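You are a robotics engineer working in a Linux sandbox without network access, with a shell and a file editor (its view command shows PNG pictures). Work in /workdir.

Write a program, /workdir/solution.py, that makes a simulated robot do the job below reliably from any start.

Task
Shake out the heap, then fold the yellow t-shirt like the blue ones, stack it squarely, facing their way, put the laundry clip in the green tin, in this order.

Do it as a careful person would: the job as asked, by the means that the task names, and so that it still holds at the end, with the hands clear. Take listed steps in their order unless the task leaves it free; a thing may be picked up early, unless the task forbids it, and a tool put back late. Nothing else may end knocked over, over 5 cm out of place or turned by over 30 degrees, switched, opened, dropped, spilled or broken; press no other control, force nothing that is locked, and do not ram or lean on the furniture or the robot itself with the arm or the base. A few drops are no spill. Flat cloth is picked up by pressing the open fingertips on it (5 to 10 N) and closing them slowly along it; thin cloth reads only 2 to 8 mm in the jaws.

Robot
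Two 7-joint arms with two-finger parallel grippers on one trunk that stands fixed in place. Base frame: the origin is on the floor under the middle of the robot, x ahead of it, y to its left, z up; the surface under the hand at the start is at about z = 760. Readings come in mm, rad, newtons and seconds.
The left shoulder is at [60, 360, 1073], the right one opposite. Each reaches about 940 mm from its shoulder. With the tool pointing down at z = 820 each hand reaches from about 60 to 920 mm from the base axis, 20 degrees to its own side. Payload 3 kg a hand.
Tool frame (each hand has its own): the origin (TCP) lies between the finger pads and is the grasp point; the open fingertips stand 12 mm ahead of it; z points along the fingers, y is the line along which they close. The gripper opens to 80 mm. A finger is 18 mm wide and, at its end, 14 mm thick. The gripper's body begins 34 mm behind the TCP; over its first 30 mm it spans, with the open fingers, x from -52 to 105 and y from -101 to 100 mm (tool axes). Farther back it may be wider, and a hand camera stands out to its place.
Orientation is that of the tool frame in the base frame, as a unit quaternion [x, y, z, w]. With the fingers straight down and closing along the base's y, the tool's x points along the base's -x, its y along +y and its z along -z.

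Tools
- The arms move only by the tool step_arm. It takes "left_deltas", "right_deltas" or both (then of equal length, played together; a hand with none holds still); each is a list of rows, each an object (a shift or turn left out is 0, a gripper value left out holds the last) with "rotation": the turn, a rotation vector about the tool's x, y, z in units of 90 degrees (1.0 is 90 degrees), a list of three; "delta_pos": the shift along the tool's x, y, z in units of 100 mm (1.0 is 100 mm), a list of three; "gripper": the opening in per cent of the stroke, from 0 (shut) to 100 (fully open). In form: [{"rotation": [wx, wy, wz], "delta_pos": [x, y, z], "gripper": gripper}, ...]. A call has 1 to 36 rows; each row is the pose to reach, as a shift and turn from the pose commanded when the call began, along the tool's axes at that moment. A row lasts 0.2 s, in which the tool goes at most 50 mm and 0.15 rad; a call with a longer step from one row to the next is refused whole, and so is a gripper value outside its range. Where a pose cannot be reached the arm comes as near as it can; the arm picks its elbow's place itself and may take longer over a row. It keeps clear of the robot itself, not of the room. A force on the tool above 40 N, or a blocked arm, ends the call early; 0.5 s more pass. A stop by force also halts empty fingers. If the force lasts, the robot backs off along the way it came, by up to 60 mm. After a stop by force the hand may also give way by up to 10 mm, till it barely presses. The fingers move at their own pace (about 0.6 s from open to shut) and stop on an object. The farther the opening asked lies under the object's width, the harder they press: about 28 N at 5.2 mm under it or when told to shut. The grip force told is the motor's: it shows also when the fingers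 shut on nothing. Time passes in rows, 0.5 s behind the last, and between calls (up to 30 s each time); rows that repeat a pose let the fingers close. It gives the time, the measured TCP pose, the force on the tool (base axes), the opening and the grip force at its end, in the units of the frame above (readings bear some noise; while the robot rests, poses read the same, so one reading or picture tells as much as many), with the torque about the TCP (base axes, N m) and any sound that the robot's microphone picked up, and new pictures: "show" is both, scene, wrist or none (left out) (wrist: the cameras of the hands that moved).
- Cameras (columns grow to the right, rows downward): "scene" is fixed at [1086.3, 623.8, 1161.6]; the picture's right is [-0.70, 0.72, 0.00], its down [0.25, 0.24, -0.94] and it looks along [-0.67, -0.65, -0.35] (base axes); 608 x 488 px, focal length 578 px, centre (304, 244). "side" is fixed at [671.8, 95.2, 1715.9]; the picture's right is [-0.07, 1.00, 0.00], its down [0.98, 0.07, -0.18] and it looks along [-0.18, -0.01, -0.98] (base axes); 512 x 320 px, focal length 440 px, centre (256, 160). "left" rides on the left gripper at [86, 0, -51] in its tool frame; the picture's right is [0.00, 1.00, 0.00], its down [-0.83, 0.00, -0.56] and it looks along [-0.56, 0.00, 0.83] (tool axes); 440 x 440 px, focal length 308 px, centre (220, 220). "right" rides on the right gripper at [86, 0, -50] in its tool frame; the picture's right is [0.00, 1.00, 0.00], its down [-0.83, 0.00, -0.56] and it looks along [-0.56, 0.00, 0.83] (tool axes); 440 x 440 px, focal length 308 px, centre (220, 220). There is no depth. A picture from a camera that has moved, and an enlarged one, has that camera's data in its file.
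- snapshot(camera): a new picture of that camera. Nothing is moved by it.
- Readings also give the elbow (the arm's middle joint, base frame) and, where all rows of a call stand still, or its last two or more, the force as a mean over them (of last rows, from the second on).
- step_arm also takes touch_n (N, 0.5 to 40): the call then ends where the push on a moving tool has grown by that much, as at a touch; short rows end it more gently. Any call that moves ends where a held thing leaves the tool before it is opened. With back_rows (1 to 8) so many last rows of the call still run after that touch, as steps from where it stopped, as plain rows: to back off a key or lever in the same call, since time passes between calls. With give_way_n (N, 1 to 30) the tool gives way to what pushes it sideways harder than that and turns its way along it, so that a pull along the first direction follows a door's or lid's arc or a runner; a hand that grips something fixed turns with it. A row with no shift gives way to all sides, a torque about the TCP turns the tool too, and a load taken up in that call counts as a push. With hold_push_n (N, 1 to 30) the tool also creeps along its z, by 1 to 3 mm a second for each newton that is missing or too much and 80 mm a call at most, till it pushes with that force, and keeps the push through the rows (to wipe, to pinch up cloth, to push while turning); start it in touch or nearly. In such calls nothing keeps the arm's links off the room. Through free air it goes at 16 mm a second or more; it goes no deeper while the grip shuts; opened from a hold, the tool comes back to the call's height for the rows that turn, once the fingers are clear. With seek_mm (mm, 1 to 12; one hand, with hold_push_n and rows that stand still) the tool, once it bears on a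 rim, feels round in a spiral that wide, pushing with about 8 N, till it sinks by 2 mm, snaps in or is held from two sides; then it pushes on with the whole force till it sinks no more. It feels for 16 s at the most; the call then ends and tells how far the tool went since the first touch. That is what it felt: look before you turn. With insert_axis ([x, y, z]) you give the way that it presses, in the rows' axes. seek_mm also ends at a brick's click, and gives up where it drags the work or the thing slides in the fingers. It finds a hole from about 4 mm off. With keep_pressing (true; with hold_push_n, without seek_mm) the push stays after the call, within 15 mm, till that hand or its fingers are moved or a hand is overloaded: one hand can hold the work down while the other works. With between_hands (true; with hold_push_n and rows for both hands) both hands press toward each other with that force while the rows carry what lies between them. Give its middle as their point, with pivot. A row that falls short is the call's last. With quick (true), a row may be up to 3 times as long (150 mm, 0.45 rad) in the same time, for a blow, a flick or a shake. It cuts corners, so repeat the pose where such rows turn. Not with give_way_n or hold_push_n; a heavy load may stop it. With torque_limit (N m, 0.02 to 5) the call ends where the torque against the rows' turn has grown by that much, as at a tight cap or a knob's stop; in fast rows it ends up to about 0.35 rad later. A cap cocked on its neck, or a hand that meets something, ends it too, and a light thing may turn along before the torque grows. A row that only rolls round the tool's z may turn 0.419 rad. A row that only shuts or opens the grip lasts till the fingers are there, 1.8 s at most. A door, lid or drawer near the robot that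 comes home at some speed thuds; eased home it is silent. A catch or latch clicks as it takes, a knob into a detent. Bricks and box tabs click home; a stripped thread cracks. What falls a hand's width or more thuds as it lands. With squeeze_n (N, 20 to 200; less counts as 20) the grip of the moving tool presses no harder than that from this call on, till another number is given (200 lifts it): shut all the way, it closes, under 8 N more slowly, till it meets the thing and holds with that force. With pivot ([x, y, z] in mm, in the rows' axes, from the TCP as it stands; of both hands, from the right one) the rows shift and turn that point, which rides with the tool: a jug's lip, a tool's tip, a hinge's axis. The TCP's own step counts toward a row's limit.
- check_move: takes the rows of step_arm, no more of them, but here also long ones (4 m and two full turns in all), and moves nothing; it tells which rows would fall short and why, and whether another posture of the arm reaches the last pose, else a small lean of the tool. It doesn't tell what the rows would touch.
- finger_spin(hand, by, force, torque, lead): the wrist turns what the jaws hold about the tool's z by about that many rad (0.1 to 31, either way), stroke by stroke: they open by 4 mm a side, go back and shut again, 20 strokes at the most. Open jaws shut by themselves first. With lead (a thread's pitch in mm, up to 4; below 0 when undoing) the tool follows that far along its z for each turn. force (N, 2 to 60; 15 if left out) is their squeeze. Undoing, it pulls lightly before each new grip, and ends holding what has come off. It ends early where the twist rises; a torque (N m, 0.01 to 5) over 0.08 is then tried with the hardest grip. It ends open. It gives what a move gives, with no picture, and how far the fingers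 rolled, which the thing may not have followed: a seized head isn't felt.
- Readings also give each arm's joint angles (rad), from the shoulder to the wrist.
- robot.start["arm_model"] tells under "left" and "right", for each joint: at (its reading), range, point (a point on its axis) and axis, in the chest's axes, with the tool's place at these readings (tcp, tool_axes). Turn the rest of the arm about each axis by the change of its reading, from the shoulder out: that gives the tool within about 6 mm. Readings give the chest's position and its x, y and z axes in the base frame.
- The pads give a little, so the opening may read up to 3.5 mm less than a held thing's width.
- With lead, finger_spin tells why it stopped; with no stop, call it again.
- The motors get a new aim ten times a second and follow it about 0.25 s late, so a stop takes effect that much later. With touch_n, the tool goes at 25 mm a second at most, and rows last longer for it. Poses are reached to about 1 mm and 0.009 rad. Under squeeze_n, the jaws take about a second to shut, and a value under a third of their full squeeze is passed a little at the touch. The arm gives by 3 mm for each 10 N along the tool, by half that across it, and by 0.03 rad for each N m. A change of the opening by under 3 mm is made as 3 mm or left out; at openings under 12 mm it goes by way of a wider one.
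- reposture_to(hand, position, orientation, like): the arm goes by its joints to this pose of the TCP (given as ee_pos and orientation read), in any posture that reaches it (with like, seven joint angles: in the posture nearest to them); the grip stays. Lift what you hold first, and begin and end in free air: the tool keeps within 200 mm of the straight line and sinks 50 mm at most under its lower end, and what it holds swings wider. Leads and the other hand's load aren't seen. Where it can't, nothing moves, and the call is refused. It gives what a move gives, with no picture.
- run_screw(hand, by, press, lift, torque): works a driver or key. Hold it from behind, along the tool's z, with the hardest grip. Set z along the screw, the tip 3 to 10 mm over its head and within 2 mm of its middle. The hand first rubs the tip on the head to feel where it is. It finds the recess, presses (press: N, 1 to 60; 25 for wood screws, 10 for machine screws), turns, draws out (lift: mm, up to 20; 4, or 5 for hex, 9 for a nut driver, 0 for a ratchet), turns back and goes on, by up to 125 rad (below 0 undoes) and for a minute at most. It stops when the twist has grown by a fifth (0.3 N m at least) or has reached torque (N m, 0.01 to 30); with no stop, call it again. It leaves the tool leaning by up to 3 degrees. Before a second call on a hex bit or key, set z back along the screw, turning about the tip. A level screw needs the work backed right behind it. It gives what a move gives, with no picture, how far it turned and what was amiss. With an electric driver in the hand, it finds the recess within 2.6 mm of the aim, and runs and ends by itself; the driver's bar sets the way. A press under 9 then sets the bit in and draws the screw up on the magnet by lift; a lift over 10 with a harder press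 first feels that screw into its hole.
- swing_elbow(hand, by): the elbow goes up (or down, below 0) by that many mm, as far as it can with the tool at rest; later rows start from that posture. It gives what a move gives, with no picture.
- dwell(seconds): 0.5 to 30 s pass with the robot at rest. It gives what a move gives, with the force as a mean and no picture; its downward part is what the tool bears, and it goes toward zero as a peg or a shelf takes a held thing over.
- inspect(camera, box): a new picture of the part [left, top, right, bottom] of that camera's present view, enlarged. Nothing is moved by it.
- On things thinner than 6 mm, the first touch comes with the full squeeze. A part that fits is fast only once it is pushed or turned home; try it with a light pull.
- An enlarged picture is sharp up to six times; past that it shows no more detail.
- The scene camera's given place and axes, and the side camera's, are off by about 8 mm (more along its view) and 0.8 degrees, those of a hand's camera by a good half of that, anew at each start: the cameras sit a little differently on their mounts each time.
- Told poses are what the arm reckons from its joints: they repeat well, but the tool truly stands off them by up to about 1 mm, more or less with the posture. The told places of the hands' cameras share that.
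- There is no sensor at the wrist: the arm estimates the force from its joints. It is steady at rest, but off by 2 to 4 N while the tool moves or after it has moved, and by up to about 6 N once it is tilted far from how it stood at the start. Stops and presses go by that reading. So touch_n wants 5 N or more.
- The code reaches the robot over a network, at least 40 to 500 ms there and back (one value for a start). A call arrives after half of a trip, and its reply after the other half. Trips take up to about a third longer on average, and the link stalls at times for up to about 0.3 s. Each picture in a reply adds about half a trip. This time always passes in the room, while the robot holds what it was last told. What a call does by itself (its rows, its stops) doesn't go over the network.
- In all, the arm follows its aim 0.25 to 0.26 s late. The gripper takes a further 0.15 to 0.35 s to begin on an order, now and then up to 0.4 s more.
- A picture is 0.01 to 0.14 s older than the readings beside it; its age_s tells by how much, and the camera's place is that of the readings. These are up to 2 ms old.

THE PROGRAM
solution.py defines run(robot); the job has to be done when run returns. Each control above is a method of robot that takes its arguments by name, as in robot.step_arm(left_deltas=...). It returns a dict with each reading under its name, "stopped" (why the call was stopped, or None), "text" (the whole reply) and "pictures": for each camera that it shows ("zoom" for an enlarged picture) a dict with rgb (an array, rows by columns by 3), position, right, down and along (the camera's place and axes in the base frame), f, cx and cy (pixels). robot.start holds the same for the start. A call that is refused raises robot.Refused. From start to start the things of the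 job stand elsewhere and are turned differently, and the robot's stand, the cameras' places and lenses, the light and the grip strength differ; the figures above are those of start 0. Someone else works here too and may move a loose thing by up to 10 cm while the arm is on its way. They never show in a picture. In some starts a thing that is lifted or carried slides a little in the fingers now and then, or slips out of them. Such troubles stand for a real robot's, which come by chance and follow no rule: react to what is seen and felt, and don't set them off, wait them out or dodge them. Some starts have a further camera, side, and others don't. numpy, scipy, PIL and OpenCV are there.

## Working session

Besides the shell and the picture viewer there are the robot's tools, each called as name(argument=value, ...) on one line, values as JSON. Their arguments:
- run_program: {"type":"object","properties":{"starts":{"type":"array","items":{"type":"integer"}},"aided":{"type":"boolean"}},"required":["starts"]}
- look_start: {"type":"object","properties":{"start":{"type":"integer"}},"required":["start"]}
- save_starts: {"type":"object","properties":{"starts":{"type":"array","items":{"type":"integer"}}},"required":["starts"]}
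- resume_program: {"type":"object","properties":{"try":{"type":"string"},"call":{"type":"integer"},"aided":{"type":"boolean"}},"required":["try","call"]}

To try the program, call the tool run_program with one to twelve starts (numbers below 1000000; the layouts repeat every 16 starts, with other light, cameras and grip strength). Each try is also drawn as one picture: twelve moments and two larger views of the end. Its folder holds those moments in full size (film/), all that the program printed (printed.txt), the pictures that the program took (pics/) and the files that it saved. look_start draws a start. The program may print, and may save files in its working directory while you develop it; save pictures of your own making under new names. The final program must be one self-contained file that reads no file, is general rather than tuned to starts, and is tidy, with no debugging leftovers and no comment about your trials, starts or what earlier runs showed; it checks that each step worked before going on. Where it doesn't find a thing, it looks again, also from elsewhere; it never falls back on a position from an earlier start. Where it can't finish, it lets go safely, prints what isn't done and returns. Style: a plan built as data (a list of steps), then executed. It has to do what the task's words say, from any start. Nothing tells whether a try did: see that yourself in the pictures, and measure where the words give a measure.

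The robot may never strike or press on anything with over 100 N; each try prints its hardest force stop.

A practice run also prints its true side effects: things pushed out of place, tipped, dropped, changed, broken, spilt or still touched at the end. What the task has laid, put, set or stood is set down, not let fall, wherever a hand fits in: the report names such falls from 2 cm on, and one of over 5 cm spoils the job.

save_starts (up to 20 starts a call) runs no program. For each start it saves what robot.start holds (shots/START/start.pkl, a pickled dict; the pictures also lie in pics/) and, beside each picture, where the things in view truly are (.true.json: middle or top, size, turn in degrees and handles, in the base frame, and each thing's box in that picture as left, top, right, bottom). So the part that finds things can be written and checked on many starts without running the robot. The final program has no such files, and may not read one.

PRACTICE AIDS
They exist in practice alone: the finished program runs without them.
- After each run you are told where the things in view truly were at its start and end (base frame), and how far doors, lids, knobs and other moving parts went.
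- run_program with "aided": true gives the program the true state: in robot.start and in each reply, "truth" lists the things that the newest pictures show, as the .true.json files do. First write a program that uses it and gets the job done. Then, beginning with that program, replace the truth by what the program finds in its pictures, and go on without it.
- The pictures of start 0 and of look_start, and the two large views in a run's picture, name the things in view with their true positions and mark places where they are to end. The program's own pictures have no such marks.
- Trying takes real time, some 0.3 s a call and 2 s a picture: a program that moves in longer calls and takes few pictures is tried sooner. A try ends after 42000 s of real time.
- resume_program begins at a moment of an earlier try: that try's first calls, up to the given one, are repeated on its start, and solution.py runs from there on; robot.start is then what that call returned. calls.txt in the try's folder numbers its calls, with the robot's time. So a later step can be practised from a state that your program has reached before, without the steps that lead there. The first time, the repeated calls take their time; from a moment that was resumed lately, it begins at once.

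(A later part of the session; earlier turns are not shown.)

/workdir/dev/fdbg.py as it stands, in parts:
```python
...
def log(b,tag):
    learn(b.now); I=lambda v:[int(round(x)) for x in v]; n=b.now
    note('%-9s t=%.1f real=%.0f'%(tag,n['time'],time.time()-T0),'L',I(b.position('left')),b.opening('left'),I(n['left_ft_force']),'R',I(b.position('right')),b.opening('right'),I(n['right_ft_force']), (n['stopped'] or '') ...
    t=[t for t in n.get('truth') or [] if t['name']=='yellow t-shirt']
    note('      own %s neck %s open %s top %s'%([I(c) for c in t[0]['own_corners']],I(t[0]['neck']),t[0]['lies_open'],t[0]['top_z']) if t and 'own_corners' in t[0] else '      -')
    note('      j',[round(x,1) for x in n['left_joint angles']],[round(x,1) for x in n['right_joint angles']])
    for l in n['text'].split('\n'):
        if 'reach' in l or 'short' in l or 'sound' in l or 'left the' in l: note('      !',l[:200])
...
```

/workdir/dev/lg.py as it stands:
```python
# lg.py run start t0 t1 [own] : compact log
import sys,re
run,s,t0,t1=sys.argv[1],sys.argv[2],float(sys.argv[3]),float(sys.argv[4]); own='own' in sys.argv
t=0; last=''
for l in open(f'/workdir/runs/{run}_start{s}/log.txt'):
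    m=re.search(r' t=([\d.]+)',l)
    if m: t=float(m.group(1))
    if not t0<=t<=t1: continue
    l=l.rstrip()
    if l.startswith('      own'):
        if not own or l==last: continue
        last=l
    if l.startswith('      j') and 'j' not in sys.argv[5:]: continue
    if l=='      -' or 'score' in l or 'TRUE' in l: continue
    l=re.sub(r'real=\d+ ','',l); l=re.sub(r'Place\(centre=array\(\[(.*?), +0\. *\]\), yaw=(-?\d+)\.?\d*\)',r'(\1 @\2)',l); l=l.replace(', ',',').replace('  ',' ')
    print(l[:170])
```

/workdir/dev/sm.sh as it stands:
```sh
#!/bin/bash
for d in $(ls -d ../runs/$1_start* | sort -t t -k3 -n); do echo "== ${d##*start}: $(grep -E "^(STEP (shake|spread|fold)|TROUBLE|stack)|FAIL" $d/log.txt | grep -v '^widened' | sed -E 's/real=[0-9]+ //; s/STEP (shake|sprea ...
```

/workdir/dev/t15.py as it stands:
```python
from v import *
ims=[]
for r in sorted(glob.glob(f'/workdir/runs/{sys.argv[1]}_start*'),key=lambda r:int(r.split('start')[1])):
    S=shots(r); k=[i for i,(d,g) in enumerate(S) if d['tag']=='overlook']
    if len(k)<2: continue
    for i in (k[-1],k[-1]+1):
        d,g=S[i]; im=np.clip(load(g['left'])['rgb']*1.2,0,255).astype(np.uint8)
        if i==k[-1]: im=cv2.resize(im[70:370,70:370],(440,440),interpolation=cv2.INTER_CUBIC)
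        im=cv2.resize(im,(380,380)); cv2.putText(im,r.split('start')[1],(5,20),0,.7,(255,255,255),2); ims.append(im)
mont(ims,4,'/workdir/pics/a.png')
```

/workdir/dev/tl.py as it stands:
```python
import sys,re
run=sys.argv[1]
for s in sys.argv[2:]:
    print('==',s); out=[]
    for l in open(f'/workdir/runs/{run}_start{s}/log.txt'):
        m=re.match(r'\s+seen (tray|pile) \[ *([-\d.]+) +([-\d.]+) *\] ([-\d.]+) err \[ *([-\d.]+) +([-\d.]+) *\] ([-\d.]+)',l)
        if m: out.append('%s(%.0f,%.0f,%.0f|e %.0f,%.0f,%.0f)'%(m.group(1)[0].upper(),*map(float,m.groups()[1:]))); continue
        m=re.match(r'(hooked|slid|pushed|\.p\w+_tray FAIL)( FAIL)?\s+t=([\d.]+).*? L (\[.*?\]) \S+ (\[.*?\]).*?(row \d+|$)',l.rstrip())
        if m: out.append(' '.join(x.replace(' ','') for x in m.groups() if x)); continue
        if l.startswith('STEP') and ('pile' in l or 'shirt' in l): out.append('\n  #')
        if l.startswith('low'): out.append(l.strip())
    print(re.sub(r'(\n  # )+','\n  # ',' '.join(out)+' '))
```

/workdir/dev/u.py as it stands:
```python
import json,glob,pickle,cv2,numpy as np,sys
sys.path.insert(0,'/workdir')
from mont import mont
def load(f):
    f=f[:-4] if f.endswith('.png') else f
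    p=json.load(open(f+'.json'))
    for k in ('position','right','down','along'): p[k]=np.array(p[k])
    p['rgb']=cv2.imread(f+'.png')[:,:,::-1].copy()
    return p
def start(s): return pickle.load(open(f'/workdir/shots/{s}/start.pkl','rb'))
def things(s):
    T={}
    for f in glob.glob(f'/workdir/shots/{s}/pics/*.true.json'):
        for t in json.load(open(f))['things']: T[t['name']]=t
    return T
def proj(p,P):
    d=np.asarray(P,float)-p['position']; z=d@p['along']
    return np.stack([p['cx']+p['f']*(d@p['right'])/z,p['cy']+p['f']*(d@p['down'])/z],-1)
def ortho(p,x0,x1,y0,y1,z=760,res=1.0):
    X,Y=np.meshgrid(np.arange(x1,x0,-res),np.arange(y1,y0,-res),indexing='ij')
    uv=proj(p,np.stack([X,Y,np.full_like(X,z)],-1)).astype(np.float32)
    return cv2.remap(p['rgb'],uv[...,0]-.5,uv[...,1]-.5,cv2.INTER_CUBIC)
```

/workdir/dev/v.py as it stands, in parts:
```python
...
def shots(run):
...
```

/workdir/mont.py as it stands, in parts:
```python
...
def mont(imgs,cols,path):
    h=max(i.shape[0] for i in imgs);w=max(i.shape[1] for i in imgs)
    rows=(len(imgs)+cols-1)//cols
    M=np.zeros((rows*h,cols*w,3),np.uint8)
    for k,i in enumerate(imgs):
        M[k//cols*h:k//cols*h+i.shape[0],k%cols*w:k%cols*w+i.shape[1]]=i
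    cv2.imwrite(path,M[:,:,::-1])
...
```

```bash
cd /workdir/dev; grep -n "not in view" ../runs/024_start36/log.txt | head -1; python3 tl.py 024 36 | tail -5 | cut -c1-300; awk '/not in view/{exit} {print}' ../runs/024_start36/log.txt | grep -v "^      j" | tail -42 | sed -E 's/real=[0-9]+ //; s/, /,/g' | cut -c1-200; cat t21.py; cat v.py | head -60
```

```text
1275:TROUBLE the shirt is not in view
  # T(703,315,10|e 1,-4,-0) pushed 221.3 [721,339,785] [-1,-2,0] T(830,322,2|e 2,-4,-0) hooked 231.5 [707,366,781] [1,0,1] slid 234.7 [631,480,781] [2,-2,0] T(749,410,-4|e -0,0,0) pushed 244.6 [721,400,784] [-2,-1,1] T(828,403,-2|e 0,-2,-0) 
  # T(828,403,-2|e 0,-2,-0) hooked 881.0 [704,361,781] [1,-1,1] slid 884.7 [590,241,780] [3,1,-1] T(705,320,10|e 2,-3,-0) 
  # P(717,322,12|e -5,-6,-0) 
  # T(705,320,10|e 2,-3,-0) pushed 949.9 [720,343,785] [-1,-1,-1] T(828,328,1|e 1,-4,-0) hooked 960.5 [706,375,781] [0,-3,1] slid 963.5 [634,479,780] [1,-4,0] T(753,410,-4|e 2,-1,-1) pushed 973.9 [721,399,784] [-2,-1,-1] T(830,403,-2|e 2,-2,-0) 
  # T(830,403,-2|e 2,-2,-0) hooked 1229.8 [711,457,780] [0,-2,1] slid 1231.8 [688,480,782] [3,-3,0] T(814,414,-2|e 2,-2,-0) 
      own [[696,54,762],[771,-33,762],[816,-37,769],[789,261,771]] neck [812,123,762] open 0.24 top 839.0
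pinch {'left': Place(centre=array([781.3,235.5,  0. ]),yaw=-50.0),'right': Place(centre=array([735.3, 53.5,  0. ]),yaw=100.0)} {'left': 1,'right': 10}
over      t=1124.0 L [781,237,804] 39.6 [0,0,1] R [736,50,804] 39.5 [0,1,1] 
      own [[696,54,762],[771,-33,762],[816,-37,769],[790,261,769]] neck [812,123,762] open 0.24 top 839.0
pinched   t=1129.3 L [782,235,778] 7.8 [-1,-1,6] R [736,55,778] 3.4 [0,0,7] 
      own [[704,54,761],[771,-37,762],[817,-37,768],[768,249,761]] neck [812,123,762] open 0.24 top 829.0
hang      t=1132.4 L [520,191,1163] 7.2 [1,0,-1] R [521,1,1163] 3.4 [2,0,-3] 
      own [[500,-29,1121],[469,-30,866],[457,178,804],[515,207,1142]] neck [541,183,1022] open 0.15 top 1173.0
widened FAIL t=1135.2 L [519,224,1172] 7.2 [1,-3,-2] R [518,-28,1172] 3.4 [0,3,-1] stopped in row 4 (right hand): the force on the tool changed by as much as was asked; the commanded pose now l
      own [[499,-58,1128],[499,-54,868],[515,207,806],[513,239,1151]] neck [553,231,1035] open 0.13 top 1182.0
.shake_out t=1136.3 L [520,218,1170] 7.2 [0,-2,-1] R [520,-22,1171] 3.4 [0,2,0] 
      own [[501,-52,1128],[497,-44,867],[512,203,803],[515,234,1148]] neck [554,227,1032] open 0.14 top 1179.0
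shaken    t=1138.7 L [519,214,1172] 7.2 [1,-2,0] R [518,-20,1173] 3.4 [-1,2,1] 
      own [[497,-50,1129],[475,-56,874],[499,225,801],[513,230,1151]] neck [551,225,1034] open 0.13 top 1182.0
trail     t=1142.0 L [768,219,898] 7.2 [-1,-2,-2] R [770,-21,897] 3.4 [0,3,-2] 
      own [[751,-51,851],[588,-73,781],[527,232,695],[763,235,877]] neck [728,254,778] open 0.57 top 908.0
.shake_out t=1149.3 L [802,217,909] 45.2 [1,0,0] R [802,-22,909] 44.5 [1,1,-1] 
      own [[792,-43,763],[590,-71,781],[534,232,695],[819,237,784]] neck [729,263,762] open 0.68 top 815.0
STEP spread the shirt face up
look      t=1151.5 L [670,261,1081] 80.0 [0,-1,-2] R [670,-68,1080] 79.4 [0,0,1] 
      own [[792,-43,763],[590,-71,781],[534,232,695],[819,237,784]] neck [729,263,762] open 0.68 top 815.0
hem Place(centre=array([565. , 75.6,  0. ]),yaw=5.455521791920347) 357.6199099602817 True
pinch {'left': Place(centre=array([581.6,238.8,  0. ]),yaw=-84.54447820807965),'right': Place(centre=array([610.4,-63.5,  0. ]),yaw=95.45552179192035)} {'left': 0,'right': -7}
over      t=1155.1 L [582,240,779] 35.8 [1,0,0] R [611,-62,780] 36.2 [0,0,0] 
      own [[792,-43,763],[590,-73,767],[533,232,695],[819,237,784]] neck [729,263,762] open 0.68 top 815.0
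pinched   t=1162.2 L [582,239,775] 2.5 [2,0,7] R [610,-63,776] 5.4 [0,-1,7] 
      own [[779,-49,764],[604,-72,763],[529,246,714],[814,238,782]] neck [716,272,762] open 0.65 top 814.0
hang      t=1165.5 L [499,226,1205] 2.4 [0,-1,-2] R [500,-33,1204] 2.5 [2,0,-4] 
      own [[494,-49,953],[493,-40,1180],[472,242,1106],[478,198,821]] neck [475,271,1060] open 0.16 top 1208.0
shaken    t=1167.5 L [500,226,1210] 2.4 [0,0,-1] R [500,-31,1211] 2.5 [0,0,-1] 
      own [[549,-33,953],[489,-39,1187],[464,241,1112],[483,188,819]] neck [504,276,1061] open 0.14 top 1213.0
trail     t=1171.5 L [764,228,920] 2.4 [1,1,-2] R [764,-30,921] 2.5 [0,-1,-1] 
      own [[613,-7,762],[748,-37,900],[727,246,822],[537,180,697]] neck [715,279,786] open 0.49 top 924.0
lifted    t=1175.4 L [863,226,1184] 2.4 [-1,-2,-2] R [863,-33,1184] 2.4 [0,1,1] 
      own [[914,-4,929],[861,-34,1157],[854,241,1080],[868,184,794]] neck [883,274,1038] open 0.14 top 1191.0
draped    t=1180.3 L [459,226,800] 2.4 [2,0,-2] R [460,-31,800] 2.4 [1,0,-1] 
      own [[709,-30,776],[443,-38,777],[450,250,697],[834,192,765]] neck [589,281,763] open 0.73 top 801.0
.spread   t=1182.9 L [460,226,900] 45.4 [1,0,-1] R [460,-31,900] 45.4 [1,0,-2] 
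      own [[419,-115,12],[501,-18,2],[473,310,5],[471,112,31]] neck [505,256,36] open 0.26 top 65.0
STEP fold the shirt across
look      t=1185.2 L [690,264,1080] 80.0 [1,1,-2] R [689,-68,1080] 80.0 [0,0,-1] 
      own [[420,-113,4],[501,-18,2],[473,310,5],[479,111,30]] neck [507,260,23] open 0.29 top 50.0
# states seen by shake_out (and by a spread that went on), with the holds taken
from v import *
import re
ims=[]
for s in sys.argv[2].split(','):
    r=f'/workdir/runs/{sys.argv[1]}_start{s}'; S=shots(r); P=parse(r)
    for i,(d,g) in enumerate(S):
        if d['tag']!='look' or i+1>=len(S): continue
        nx=[p for p in P if p['t']>d['t']][0]
        if not nx['tag'].startswith('over') or d['t']<60: continue
        y=(d['L'][1]+d['R'][1])/2; res=2.4; im=top(g,d,(520,930,y-260,y+260),res=res)
        for h in 'LR': cv2.circle(im,(int((y+260-nx[h][1])/res),int((930-nx[h][0])/res)),5,(255,0,0),2)
        cv2.putText(im,f"{s} {d['t']:.0f}",(40,im.shape[0]-6),0,.55,(255,60,60),2); ims.append(im)
mont(ims,7,'/workdir/pics/a.png'); print(len(ims))
# v.py run starts tag[:index] kind cols : montage of the pictures taken at the logged tag
from u import *
from t3 import parse
def groups(run):
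    G={}
    for f in sorted(glob.glob(run+'/pics/*.json')):
        if 'true' not in f: G.setdefault(int(f.split('/')[-1][:3]),{})[f[:-5].split('_')[-1]]=f[:-5]
    return G
def tcp(f):
    p=json.load(open(f+'.json')); d,a=np.array(p['down']),np.array(p['along'])
    return np.array(p['position'])-86*(-.826*d-.564*a)+51*(-.564*d+.826*a)
def shots(run):
    P=parse(run); out=[]; k=0
    for n,g in sorted(groups(run).items()):
        cs=[c for c in g if c in('left','right')]
        if n==0 or not cs: continue
        E=[max(np.linalg.norm(tcp(g[c])-d[c[0].upper()]) for c in cs) for d in P]
        c=[j for j in range(k,len(P)) if E[j]<4.5]
        if not c: continue
        j=c[0]
        if j+1<len(P) and E[j+1]<4.5 and P[j+1]['tag'].startswith(('shaken','pinched')): j+=1
        out.append((P[j],g)); k=j+1
    return out
def top(g,d,box,z=764,res=1.3,marks=True):
    x0,x1,y0,y1=box; ims=[]; cs=[c for c in ('left','right') if c in g]
    for c in cs: ims.append(ortho(load(g[c]),x0,x1,y0,y1,z,res))
    im=ims[0].copy()
    if len(ims)>1:
        w=int((y1-(d['L'][1]+d['R'][1])/2)/res); im[:,w:]=ims[1][:,w:]*(np.median(ims[0])/max(np.median(ims[1]),1))**0
    im=np.clip(im*1.35,0,255).astype(np.uint8)
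    for x in range(int(np.ceil(x0/100)*100),int(x1),100): r=int((x1-x)/res); cv2.line(im,(0,r),(8,r),(255,255,255)); cv2.putText(im,str(x),(8,r+4),0,.35,(0,255,255))
    for y in range(int(np.ceil(y0/100)*100),int(y1),100): c=int((y1-y)/res); cv2.line(im,(c,0),(c,8),(255,255,255)); cv2.putText(im,str(y),(c-8,18),0,.35,(0,255,255))
    if marks and 'own' in d:
        for n,q in zip(('H1','H2','S1','S2','N'),d['own']+[d['neck']]):
            u,v=int((y1-q[1])/res),int((x1-q[0])/res); cv2.circle(im,(u,v),2,(0,255,255),-1); cv2.putText(im,n,(u+3,v),0,.4,(255,255,255))
    return im
if __name__=='__main__':
    run,tags,kind,cols=sys.argv[1],sys.argv[2].split(','),sys.argv[3],int(sys.argv[4]); ims=[]
    res=float(sys.argv[5]) if len(sys.argv)>5 else 1.4
    for r in sorted(glob.glob(f'/workdir/runs/{run}_start*'),key=lambda r:int(r.split('start')[1])):
        if len(sys.argv)>6 and r.split('start')[1] not in sys.argv[6].split(','): continue
        S=shots(r)
        for t in tags:
            t,_,i=t.partition(':'); L=[s for s in S if s[0]['tag'].replace(' FAIL','')==t]
            if i: L=L[int(i):][:1]
            for d,g in L:
                y=(d['L'][1]+d['R'][1])/2
                if kind=='top': im=top(g,d,(520,930,y-280,y+280),res=res)
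                elif kind in g: im=np.clip(load(g[kind])['rgb']*1.2,0,255).astype(np.uint8); im=cv2.resize(im,None,fx=1/res,fy=1/res,interpolation=cv2.INTER_AREA)
                else: continue
                cv2.putText(im,f"{r.split('start')[1]} {t} {d['t']:.0f}",(40,im.shape[0]-6),0,.55,(255,60,60),2); ims.append(im)
    mont(ims,cols,'/workdir/pics/a.png'); print(len(ims))
```

```bash
cd /workdir/dev; cat > t25.py <<'E'
import sys,glob,re,ast,numpy as np
rows=[]
for r in sorted(glob.glob('/workdir/runs/02[1234]_start*')):
    own=None; first=True; prev=''
    for l in open(r+'/log.txt'):
        if l.startswith('edge'): edge=float(l.split()[1])
        if l.startswith('      own'): own=np.array(ast.literal_eval(l[10:l.index(' neck')])); neck=np.array(ast.literal_eval(l[l.index('neck')+5:l.index(' open')]))
        m=re.match(r"hem Place\(centre=array\(\[(.*?)\]\), yaw=(-?[\d.e-]+)\) ([\d.]+) (\w+)",l)
        if m:
            c=np.array([float(v) for v in m[1].split(',')]); yaw=float(m[2]); w=float(m[3]); st=m[4]=='True'
            d=np.array([-np.sin(np.radians(yaw)),np.cos(np.radians(yaw))]); E=[c[:2]+d*w/2,c[:2]-d*w/2]
            D=[np.linalg.norm(own[:,:2]-e,axis=1) for e in E]; N=''.join('HHSS'[d.argmin()] if d.min()<45 else '?' for d in D)
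            ok=st and 240<w<360 and abs(yaw)<35
            if ok or N=='HH': rows.append((N,ok,first,r[14:],round(w),round(yaw),round(min(e[0] for e in E)-edge),round(max(d.min() for d in D)),st))
            first=False
for x in sorted(rows,key=lambda x:(x[0],x[2],x[4])): print(*x)
E
python3 t25.py | column -c 200; python3 t21.py 024 17,26; python3 lg.py 024 26 120 145 | grep -E "seen|slid|shirt" | cut -c1-150; ls ../runs/024_start26/pics | grep -v json | sed -n 1,200p | tr '\n' ' ' | cut -c1-1500
```

```text
37
  seen tray [889. 371.] 0.0 err [ 4. -5.] 0.0
slid FAIL t=133.9 L [634,278,783] 80.0 [2,1,2] R [560,-130,1100] 80.0 [1,0,1] stopped in row 12 (left hand): the force on the tool passed its limit at
  seen tray [771. 343.] 2.5 err [11. -3.] -0.5
slid   t=144.4 L [583,250,782] 80.0 [4,3,2] R [560,-130,1100] 80.0 [0,-1,1]
000_left.png 000_right.png 000_scene.png 000_side.png 001_left.png 001_right.png 002_left.png 002_right.png 003_left.png 003_right.png 005_left.png 005_right.png 006_left.png 006_right.png 007_left.png 007_right.png 009_left.png 009_right.png 012_left.png 012_right.png 013_left.png 013_right.png 014_left.png 023_left.png 023_right.png 026_left.png 026_right.png 026_scene.png 031_left.png 031_right.png 031_scene.png 032_left.png 032_right.png 032_scene.png 034_left.png 034_right.png 037_left.png 037_right.png 037_scene.png 039_left.png 039_right.png 039_scene.png 040_left.png 040_right.png 040_scene.png 041_left.png 041_right.png 041_scene.png 042_left.png 042_right.png 042_scene.png 044_left.png 044_right.png 047_left.png 047_right.png 047_scene.png 049_left.png 049_right.png 049_scene.png 050_left.png 050_right.png 050_scene.png 051_left.png 051_right.png 051_scene.png 054_left.png 054_right.png 057_left.png 057_right.png 061_left.png 061_scene.png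 062_left.png 062_scene.png 064_left.png 064_right.png 068_left.png 068_scene.png 069_left.png 069_scene.png 071_left.png 071_right.png 072_left.png 072_right.png 073_left.png 073_right.png 077_left.png 077_right.png 077_scene.png 079_left.png 079_right.png 079_scene.png 080_left.png 080_right.png 080_scene.png 081_left.png 081_right.png 081_scene.png 087_left.png 087_right.png 089_left.png 089_scene.png 091_left.png 091_right.png 094_left.png 094_scene.png 095_left.png 095_scene.png 097_left.png 097_right.png 099_left.png 099_scenbash: column: command not found
Exception ignored on flushing sys.stdout:
BrokenPipeError: [Errno 32] Broken pipe
```

```bash
cd /workdir/dev; python3 t25.py | sed 's/True/T/g; s/False/F/g; s/_start/:/' | paste - - - 
```

```text
H? T F 024:17 259 22 38 46 T	H? T F 024:26 306 23 66 77 T	HH T F 024:17 251 13 30 15 T
HH T F 024:17 269 24 60 22 T	HH F F 024:36 272 -25 72 23 F	HH T F 023:5 281 -16 70 22 T
HH T F 022:8 302 -25 21 16 T	HH T F 024:26 311 -4 -14 11 T	HH T F 023:1 313 8 -8 10 T
HH T F 024:36 313 8 4 13 T	HH T F 023:1 315 7 62 7 T	HH T F 023:8 316 -17 18 9 T
HH T F 023:11 319 -8 -6 13 T	HH T F 022:0 322 1 -6 23 T	HH T F 022:7 323 4 30 27 T
HH T T 022:6 283 -4 36 15 T	HH T T 023:1 294 -9 64 8 T	HH T T 024:32 298 2 66 14 T
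HH T T 022:15 299 3 49 12 T	HH T T 023:11 302 0 108 12 T	HH T T 022:11 304 0 108 10 T
HH T T 022:7 306 2 94 9 T	HH T T 023:7 306 0 98 7 T	HH T T 023:8 306 -1 100 16 T
HH T T 024:30 307 -4 89 11 T	HH T T 024:36 307 -3 84 10 T	HH T T 022:4 308 3 53 11 T
HH T T 024:25 308 1 104 12 T	HH T T 023:3 309 -3 83 11 T	HH T T 022:3 310 -3 98 8 T
HH T T 022:8 310 -2 85 8 T	HH T T 022:9 310 -1 101 19 T	HH T T 024:22 310 0 64 8 T
HH T T 023:0 311 -5 32 9 T	HH T T 023:2 311 -3 88 7 T	HH T T 024:26 311 -3 24 11 T
HH T T 022:1 312 -2 24 8 T	HH T T 023:13 312 2 97 20 T	HH T T 023:14 312 1 91 10 T
HH T T 022:2 314 -1 95 8 T	HH T T 024:27 314 1 98 10 T	HH T T 024:31 314 -3 25 8 T
HH T T 024:19 316 -3 102 10 T	HH T T 024:29 316 0 51 13 T	HH T T 022:0 318 -6 4 10 T
HH T T 024:17 318 3 50 5 T	HH T T 023:5 319 3 52 9 T	HH T T 023:12 322 3 44 13 T
HH T T 024:28 322 2 49 12 T	HH T T 022:5 323 4 44 13 T	HH T T 023:10 330 2 42 14 T
HS T F 024:17 342 1 194 25 T	S? T F 022:0 316 23 138 51 T	SH T F 023:11 324 -19 134 13 T
SH T F 024:26 350 -3 -18 42 T	SH T F 024:36 358 5 -8 32 T	SS T F 024:36 246 -31 92 36 T
SS T F 023:11 293 -5 176 33 T	SS T F 023:8 315 -14 114 32 T	SS T F 023:8 317 -24 80 40 T
SS T F 024:36 328 -8 148 22 T		
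```

View /workdir/pics/a.png

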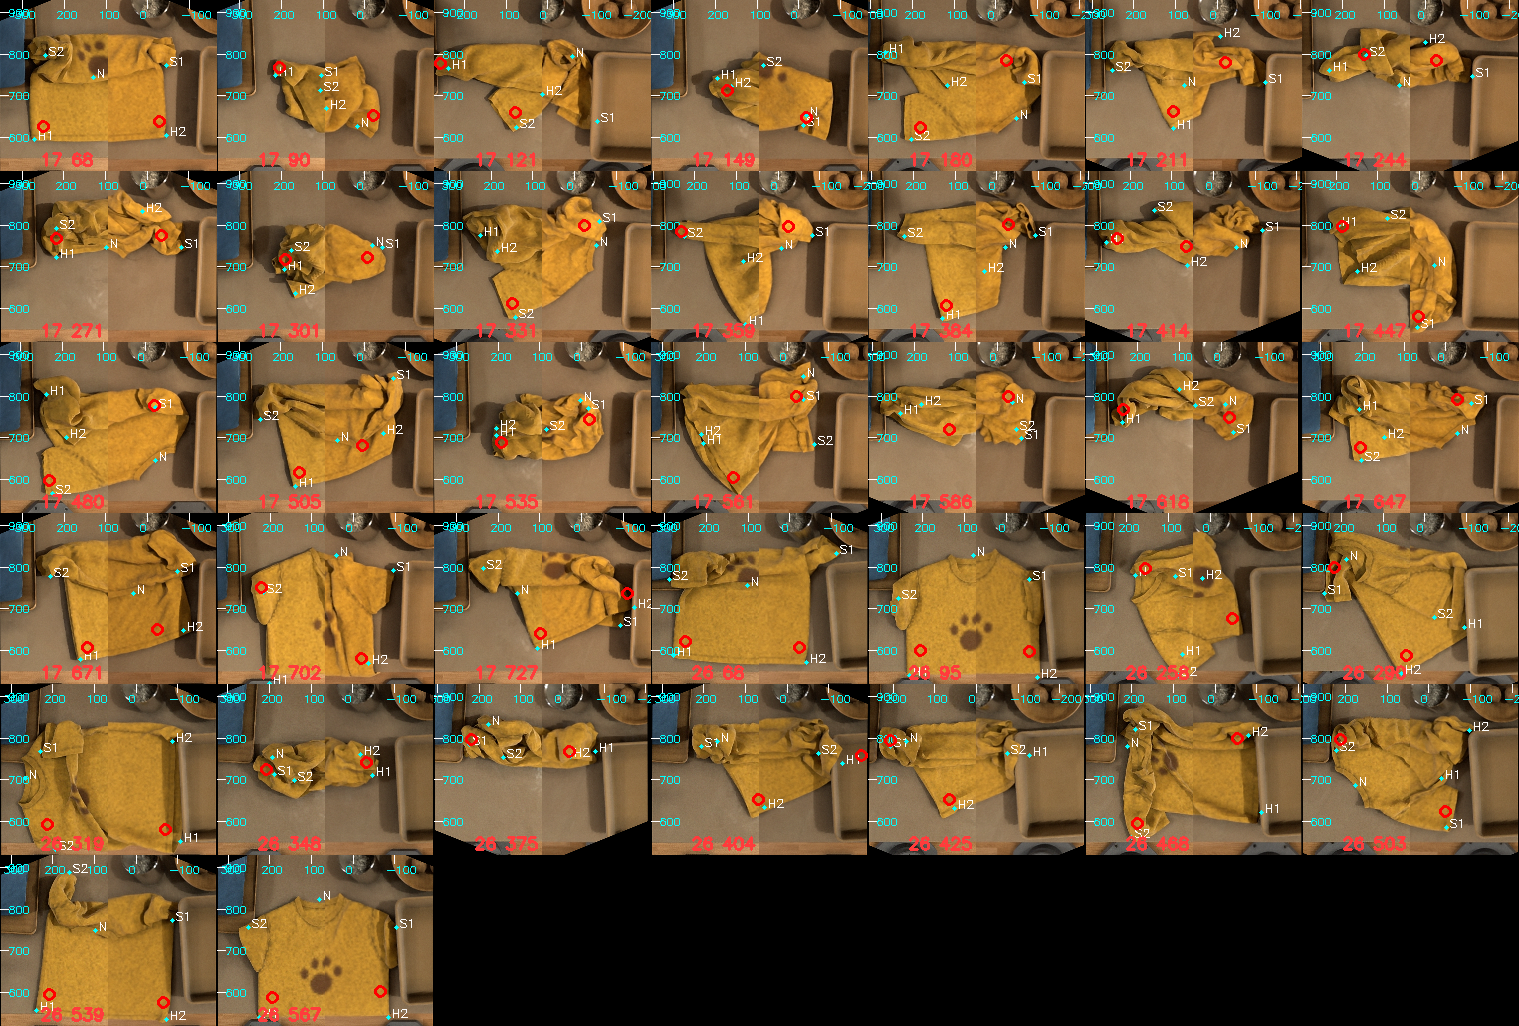

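View /workdir/runs/024_start26/pics/062_scene.png

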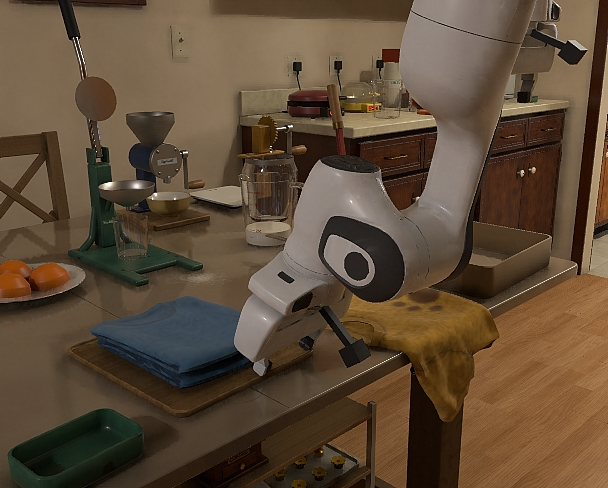

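```bash
cd /workdir/runs; for d in 024_start*; do echo "$d $(grep -o 'real=[0-9]*' $d/log.txt | tail -1) $(stat -c %y $d/log.txt | cut -c12-19) unwinds $(grep -c '^unwind' $d/log.txt) maxj3 $(python3 - <<E
import ast,re
L=[l for l in open('$d/log.txt') if l.startswith('      j')]
J=[[ast.literal_eval(x) for x in re.findall(r'\[.*?\]',l)] for l in L]
print(max(abs(j[0][2]) for j in J),max(abs(j[1][2]) for j in J),'end',J[-1][0][2])
E
)"; done; ls -la --time-style=full-iso 023_start1/log.txt 024_start22/film.png; cd ../dev; python3 v.py 024 turned:1,apex,laid,released scene 4 1.6 22,25,30
```

```text
024_start17 real=16257 06:19:49 unwinds 0 maxj3 0.8 0.4 end 0.5
024_start19 real=6238 03:33:50 unwinds 2 maxj3 2.1 2.2 end 1.2
024_start22 real=5880 03:26:53 unwinds 2 maxj3 1.4 0.4 end 1.4
024_start25 real=6271 03:33:21 unwinds 1 maxj3 1.3 2.3 end 1.3
024_start26 real=13952 05:41:25 unwinds 5 maxj3 2.5 0.6 end 2.1
024_start27 real=6085 03:31:19 unwinds 1 maxj3 1.0 2.3 end 0.8
024_start28 real=5776 03:26:08 unwinds 2 maxj3 2.1 0.3 end 1.3
024_start29 real=5757 03:25:49 unwinds 2 maxj3 2.1 1.8 end 1.3
024_start30 real=5961 03:29:17 unwinds 1 maxj3 1.3 2.2 end 1.3
024_start31 real=6461 03:36:34 unwinds 1 maxj3 1.0 0.3 end 0.6
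024_start32 real=5442 03:20:34 unwinds 1 maxj3 1.1 0.3 end 0.3
024_start36 real=23247 08:16:20 unwinds 8 maxj3 2.1 1.9 end 0.4
-rw-r--r-- 1 agent agent   60083 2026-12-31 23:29:53.889078347 +0000 023_start1/log.txt
-rw-r--r-- 1 agent agent 1367579 1970-01-01 00:00:00.000000000 +0000 024_start22/film.png
12
```

```bash
cd /workdir/dev; python3 t15.py 024; cp ../pics/a.png ../pics/b.png; python3 lg.py 024 22 135 185 own | grep -A60 "STEP fold the shirt onto" | cut -c1-170; python3 v.py 024 look:3,look:4 top 6 2.0 22,25,30,32,19,27
```

```text
STEP fold the shirt onto the pile
overlook t=160.0 L [703,214,1056] 79.9 [0,1,1] R [560,-186,1100] 79.9 [-1,0,-2]
  seen pile [716.3 253.5] 6.2 err [-0.7 -5.5] 0.2
look   t=162.3 L [685,140,1080] 79.9 [0,-1,0] R [685,-190,1080] 79.9 [0,1,0]
unwind  t=164.5 L [685,140,1080] 79.9 [0,1,-1] R [685,-190,1080] 79.9 [0,0,-1]
paw ( 642.8,-111.3 @90) 0.8
collar [638.8 92.7  0. ] 80.09993757800315 204.15680248279753 False
half ( 646.8,-111.3 @95) -44.0
pinch {'left': (721.4, 45.8 @-85),'right': ( 736.2,-123.6 @95)} {'left': 15,'right': 8}
over   t=167.6 L [722,49,784] 60.1 [0,1,0] R [735,-126,785] 59.7 [0,-1,-1]
pinched  t=174.8 L [723,44,778] 6.9 [-2,0,10] R [738,-122,776] 5.0 [1,0,10]
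   own [[543,65,737],[786,49,761],[798,33,779],[529,25,662]] neck [687,91,764] open 0.41 top 794.0
hang   t=177.6 L [636,53,1158] 6.6 [0,-1,0] R [638,-118,1158] 4.6 [0,1,-2]
   own [[655,80,933],[647,47,1081],[677,4,1021],[592,21,858]] neck [636,97,1095] open 0.12 top 1172.0
shaken  t=178.9 L [639,53,1165] 6.6 [0,-2,-2] R [641,-116,1165] 4.6 [1,-1,0]
   own [[657,81,940],[651,47,1088],[681,5,1028],[594,18,865]] neck [639,96,1102] open 0.12 top 1179.0
turned  t=182.8 L [792,212,1166] 6.6 [1,0,0] R [622,193,1165] 4.6 [3,-2,-3]
   own [[808,181,940],[790,202,1086],[752,177,1029],[762,228,859]] neck [844,215,1108] open 0.1 top 1178.0
12
```

View /workdir/pics/a.png

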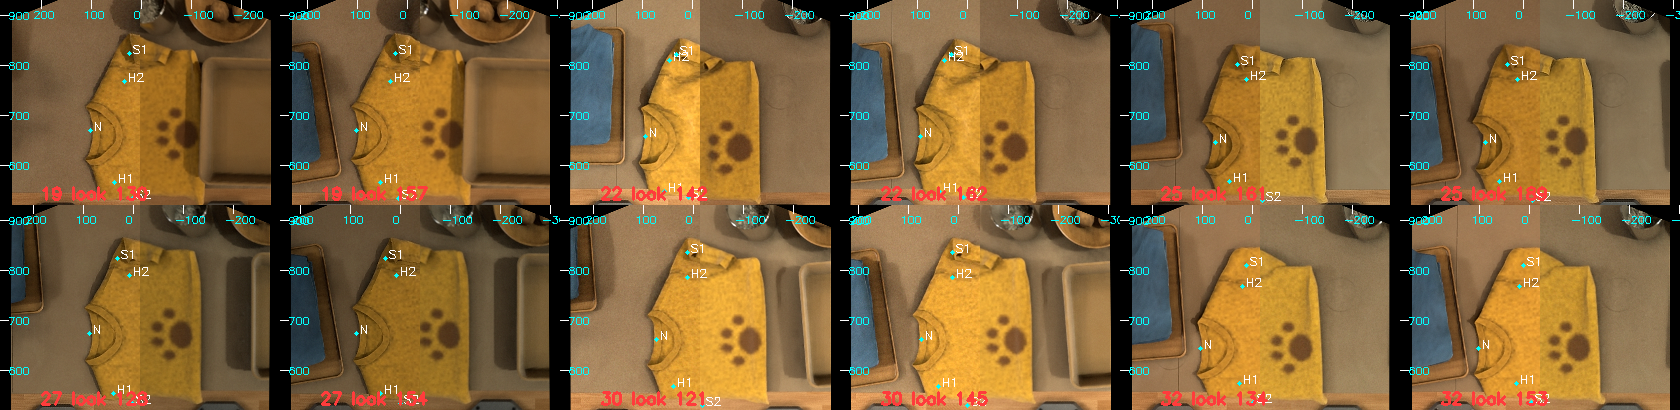

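View /workdir/pics/b.png

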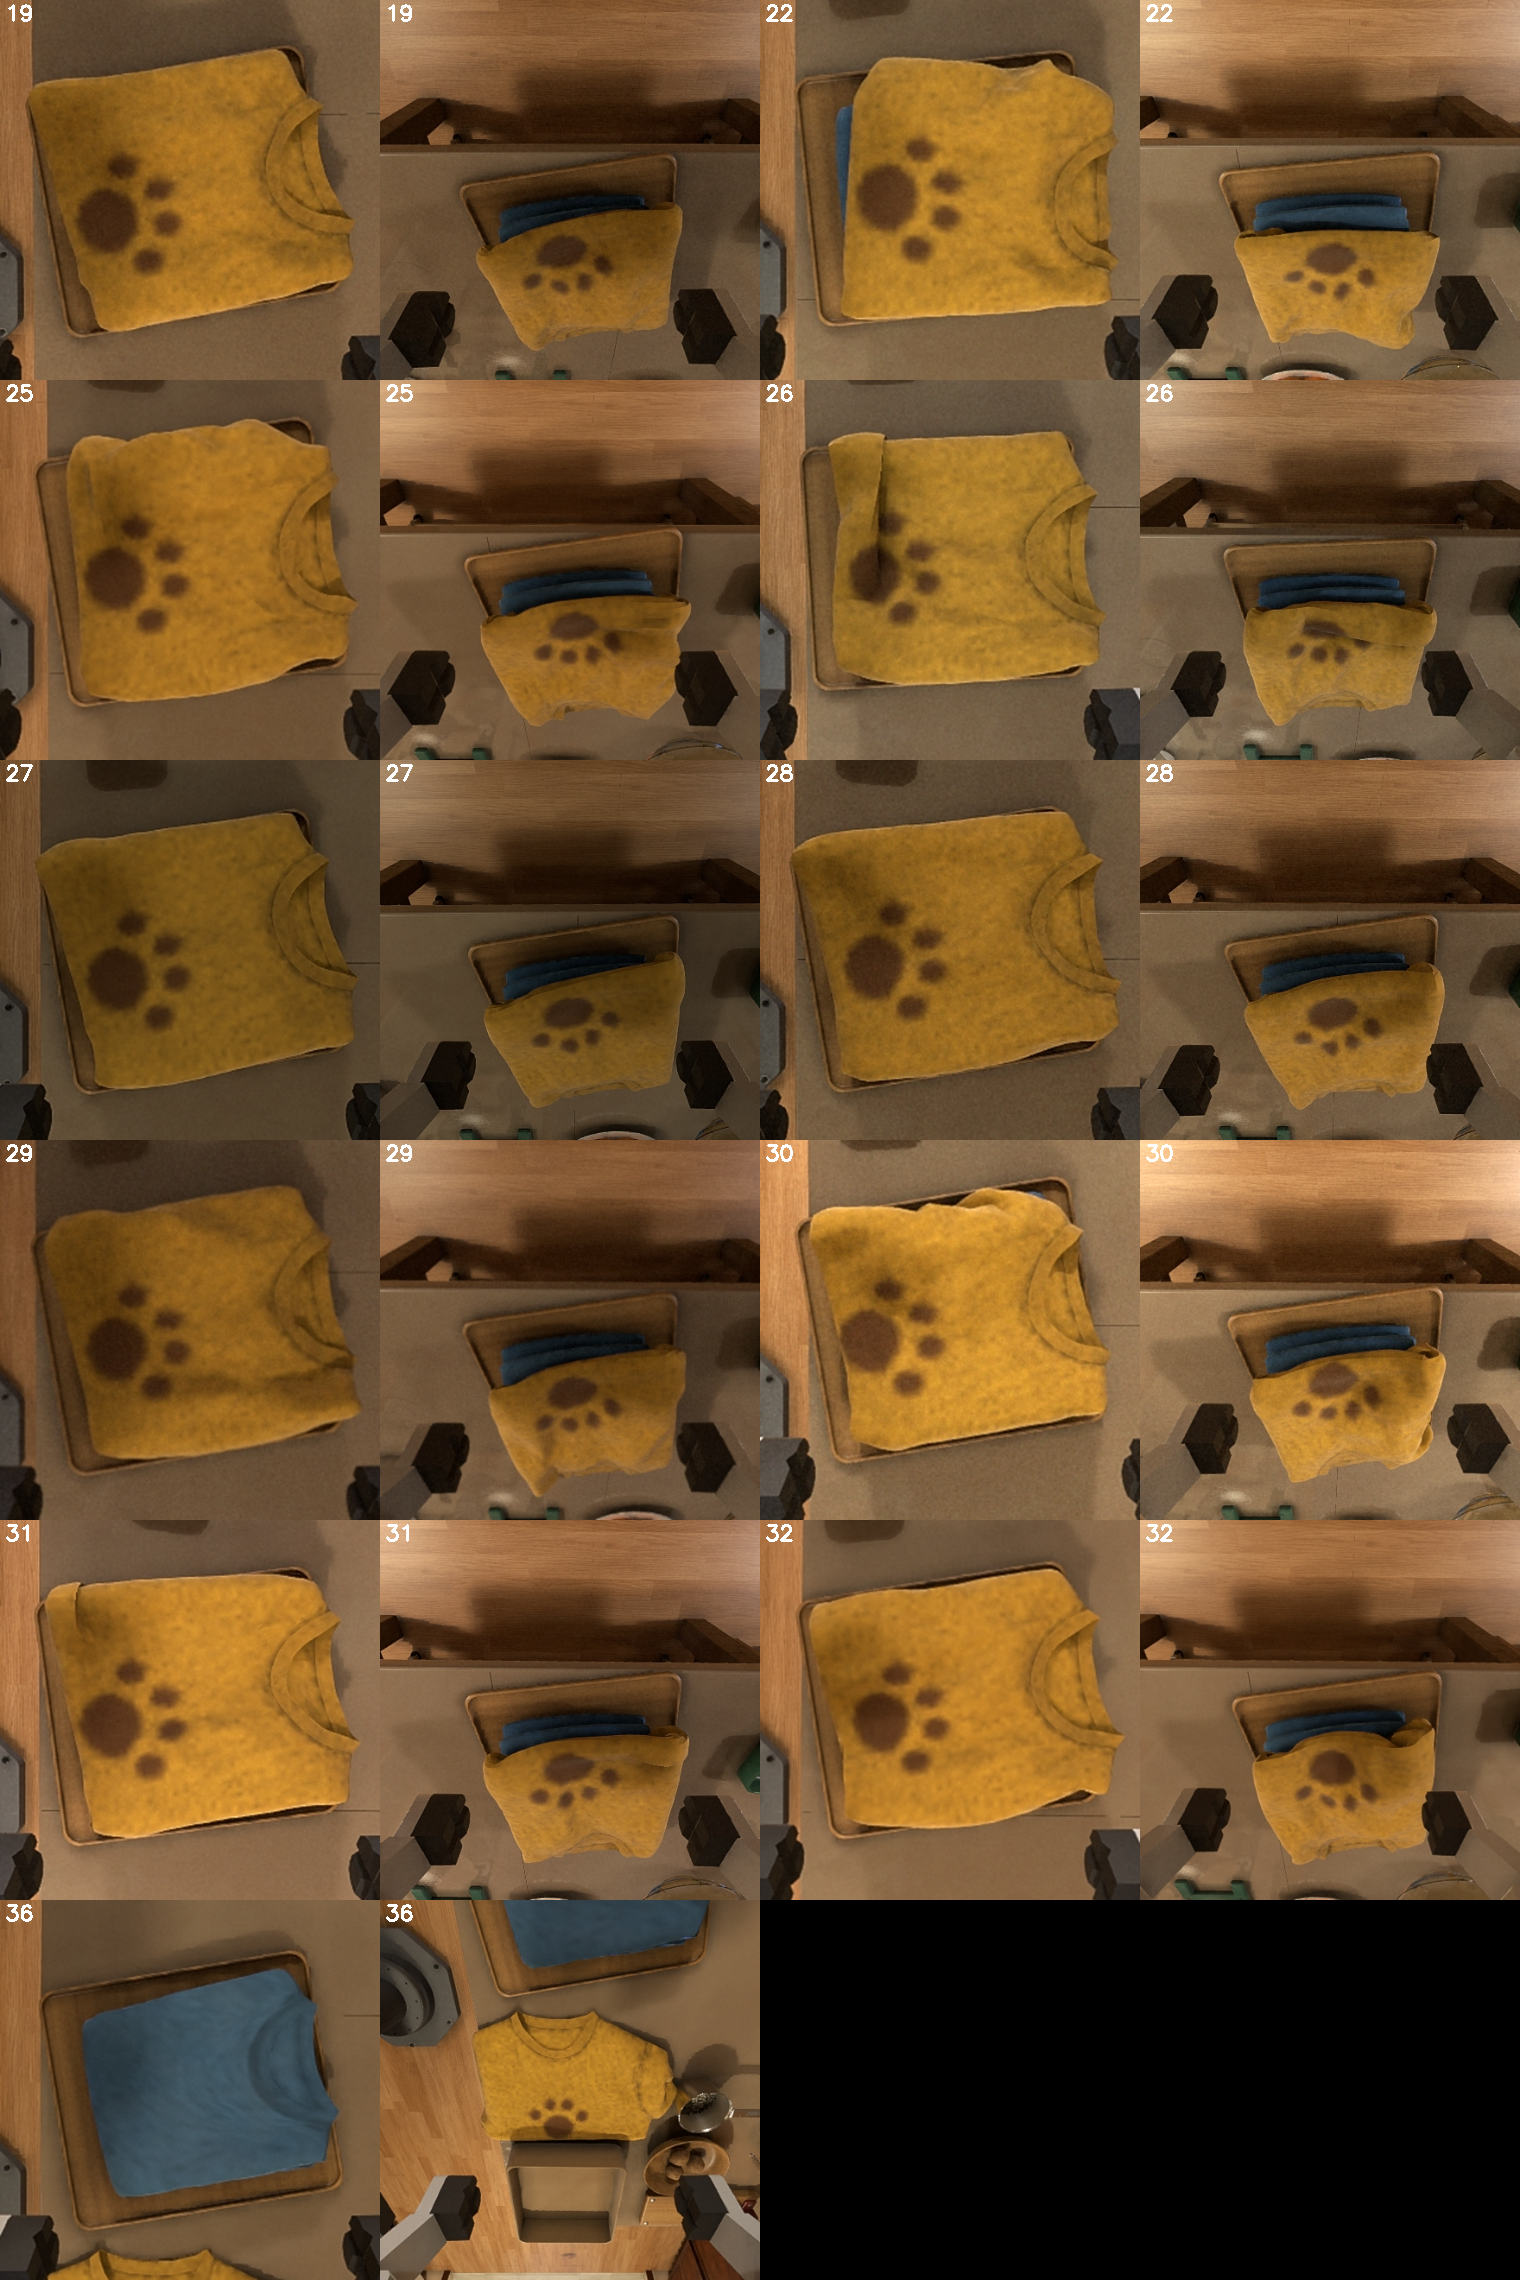

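```bash
cd /workdir/dev; cat > t26.py <<'E'
from v import *
ims=[]
for s in sys.argv[2].split(','):
    r=f'/workdir/runs/{sys.argv[1]}_start{s}'; S=shots(r)
    k=max(i for i,(d,g) in enumerate(S) if d['tag']=='apex')
    j=max(i for i,(d,g) in enumerate(S[:k]) if d['tag']=='look')
    d,g=S[j]; im=np.clip(load(g['left'])['rgb']*1.25,0,255).astype(np.uint8); ims.append(cv2.resize(im[60:360,50:380],(418,380),interpolation=cv2.INTER_CUBIC))
    for i in (k-1,k,k+1):
        d,g=S[i]; im=np.clip(load(g['scene'])['rgb']*1.4,0,255).astype(np.uint8); im=cv2.resize(im,(473,380))[:,27:445].copy(); cv2.putText(im,s+d['tag'],(5,20),0,.7,(255,255,255),2); ims.append(im)
mont(ims,4,'/workdir/pics/a.png')
E
python3 t26.py 024 25,26,31,27; for s in 19 22 25 26 27 28 29 30 31 32; do echo $s $(grep -E "^(half|collar)" ../runs/024_start$s/log.txt | tail -4 | grep -B1 ^half | tail -2| tr '\n' ' ' | sed -E 's/Place.centre=array//; s/([0-9]\.[0-9])[0-9]+/\1/g'); done
```

```text
19 collar [665.7 110.1 0. ] 104.0 210.0 True half ([661.7, -99.9, 0. ]), yaw=88.9) -38.0
22 collar [638.8 92.7 0. ] 80.0 204.1 False half ([ 646.8, -111.3, 0. ]), yaw=95.0) -44.0
25 collar [639.2 88.1 0. ] 94.3 202.4 True half ([ 652.2, -113.9, 0. ]), yaw=93.6) -42.0
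26 collar [637.9 142.8 0. ] 98.0 204.1 True half ([644.9, -61.2, 0. ]), yaw=91.9) -30.0
27 collar [670.4 94.7 0. ] 100.0 210.0 True half ([ 664.4, -115.3, 0. ]), yaw=88.3) -38.0
28 collar [644.7 108.5 0. ] 106.0 216.0 True half ([ 647.7, -107.5, 0. ]), yaw=90.7) -44.0
29 collar [663.1 117.9 0. ] 100.0 208.0 True half ([663.1, -90.1, 0. ]), yaw=90.0) -42.0
30 collar [656.7 78. 0. ] 98.0 202.0 True half ([ 655.7, -124. , 0. ]), yaw=89.7) -34.0
31 collar [647. 91.9 0. ] 98.3 206.0 True half ([ 644. , -114.1, 0. ]), yaw=89.1) -32.0
32 collar [644.7 103.9 0. ] 100.0 207.0 True half ([ 644.7, -103.1, 0. ]), yaw=90.0) -36.0
```

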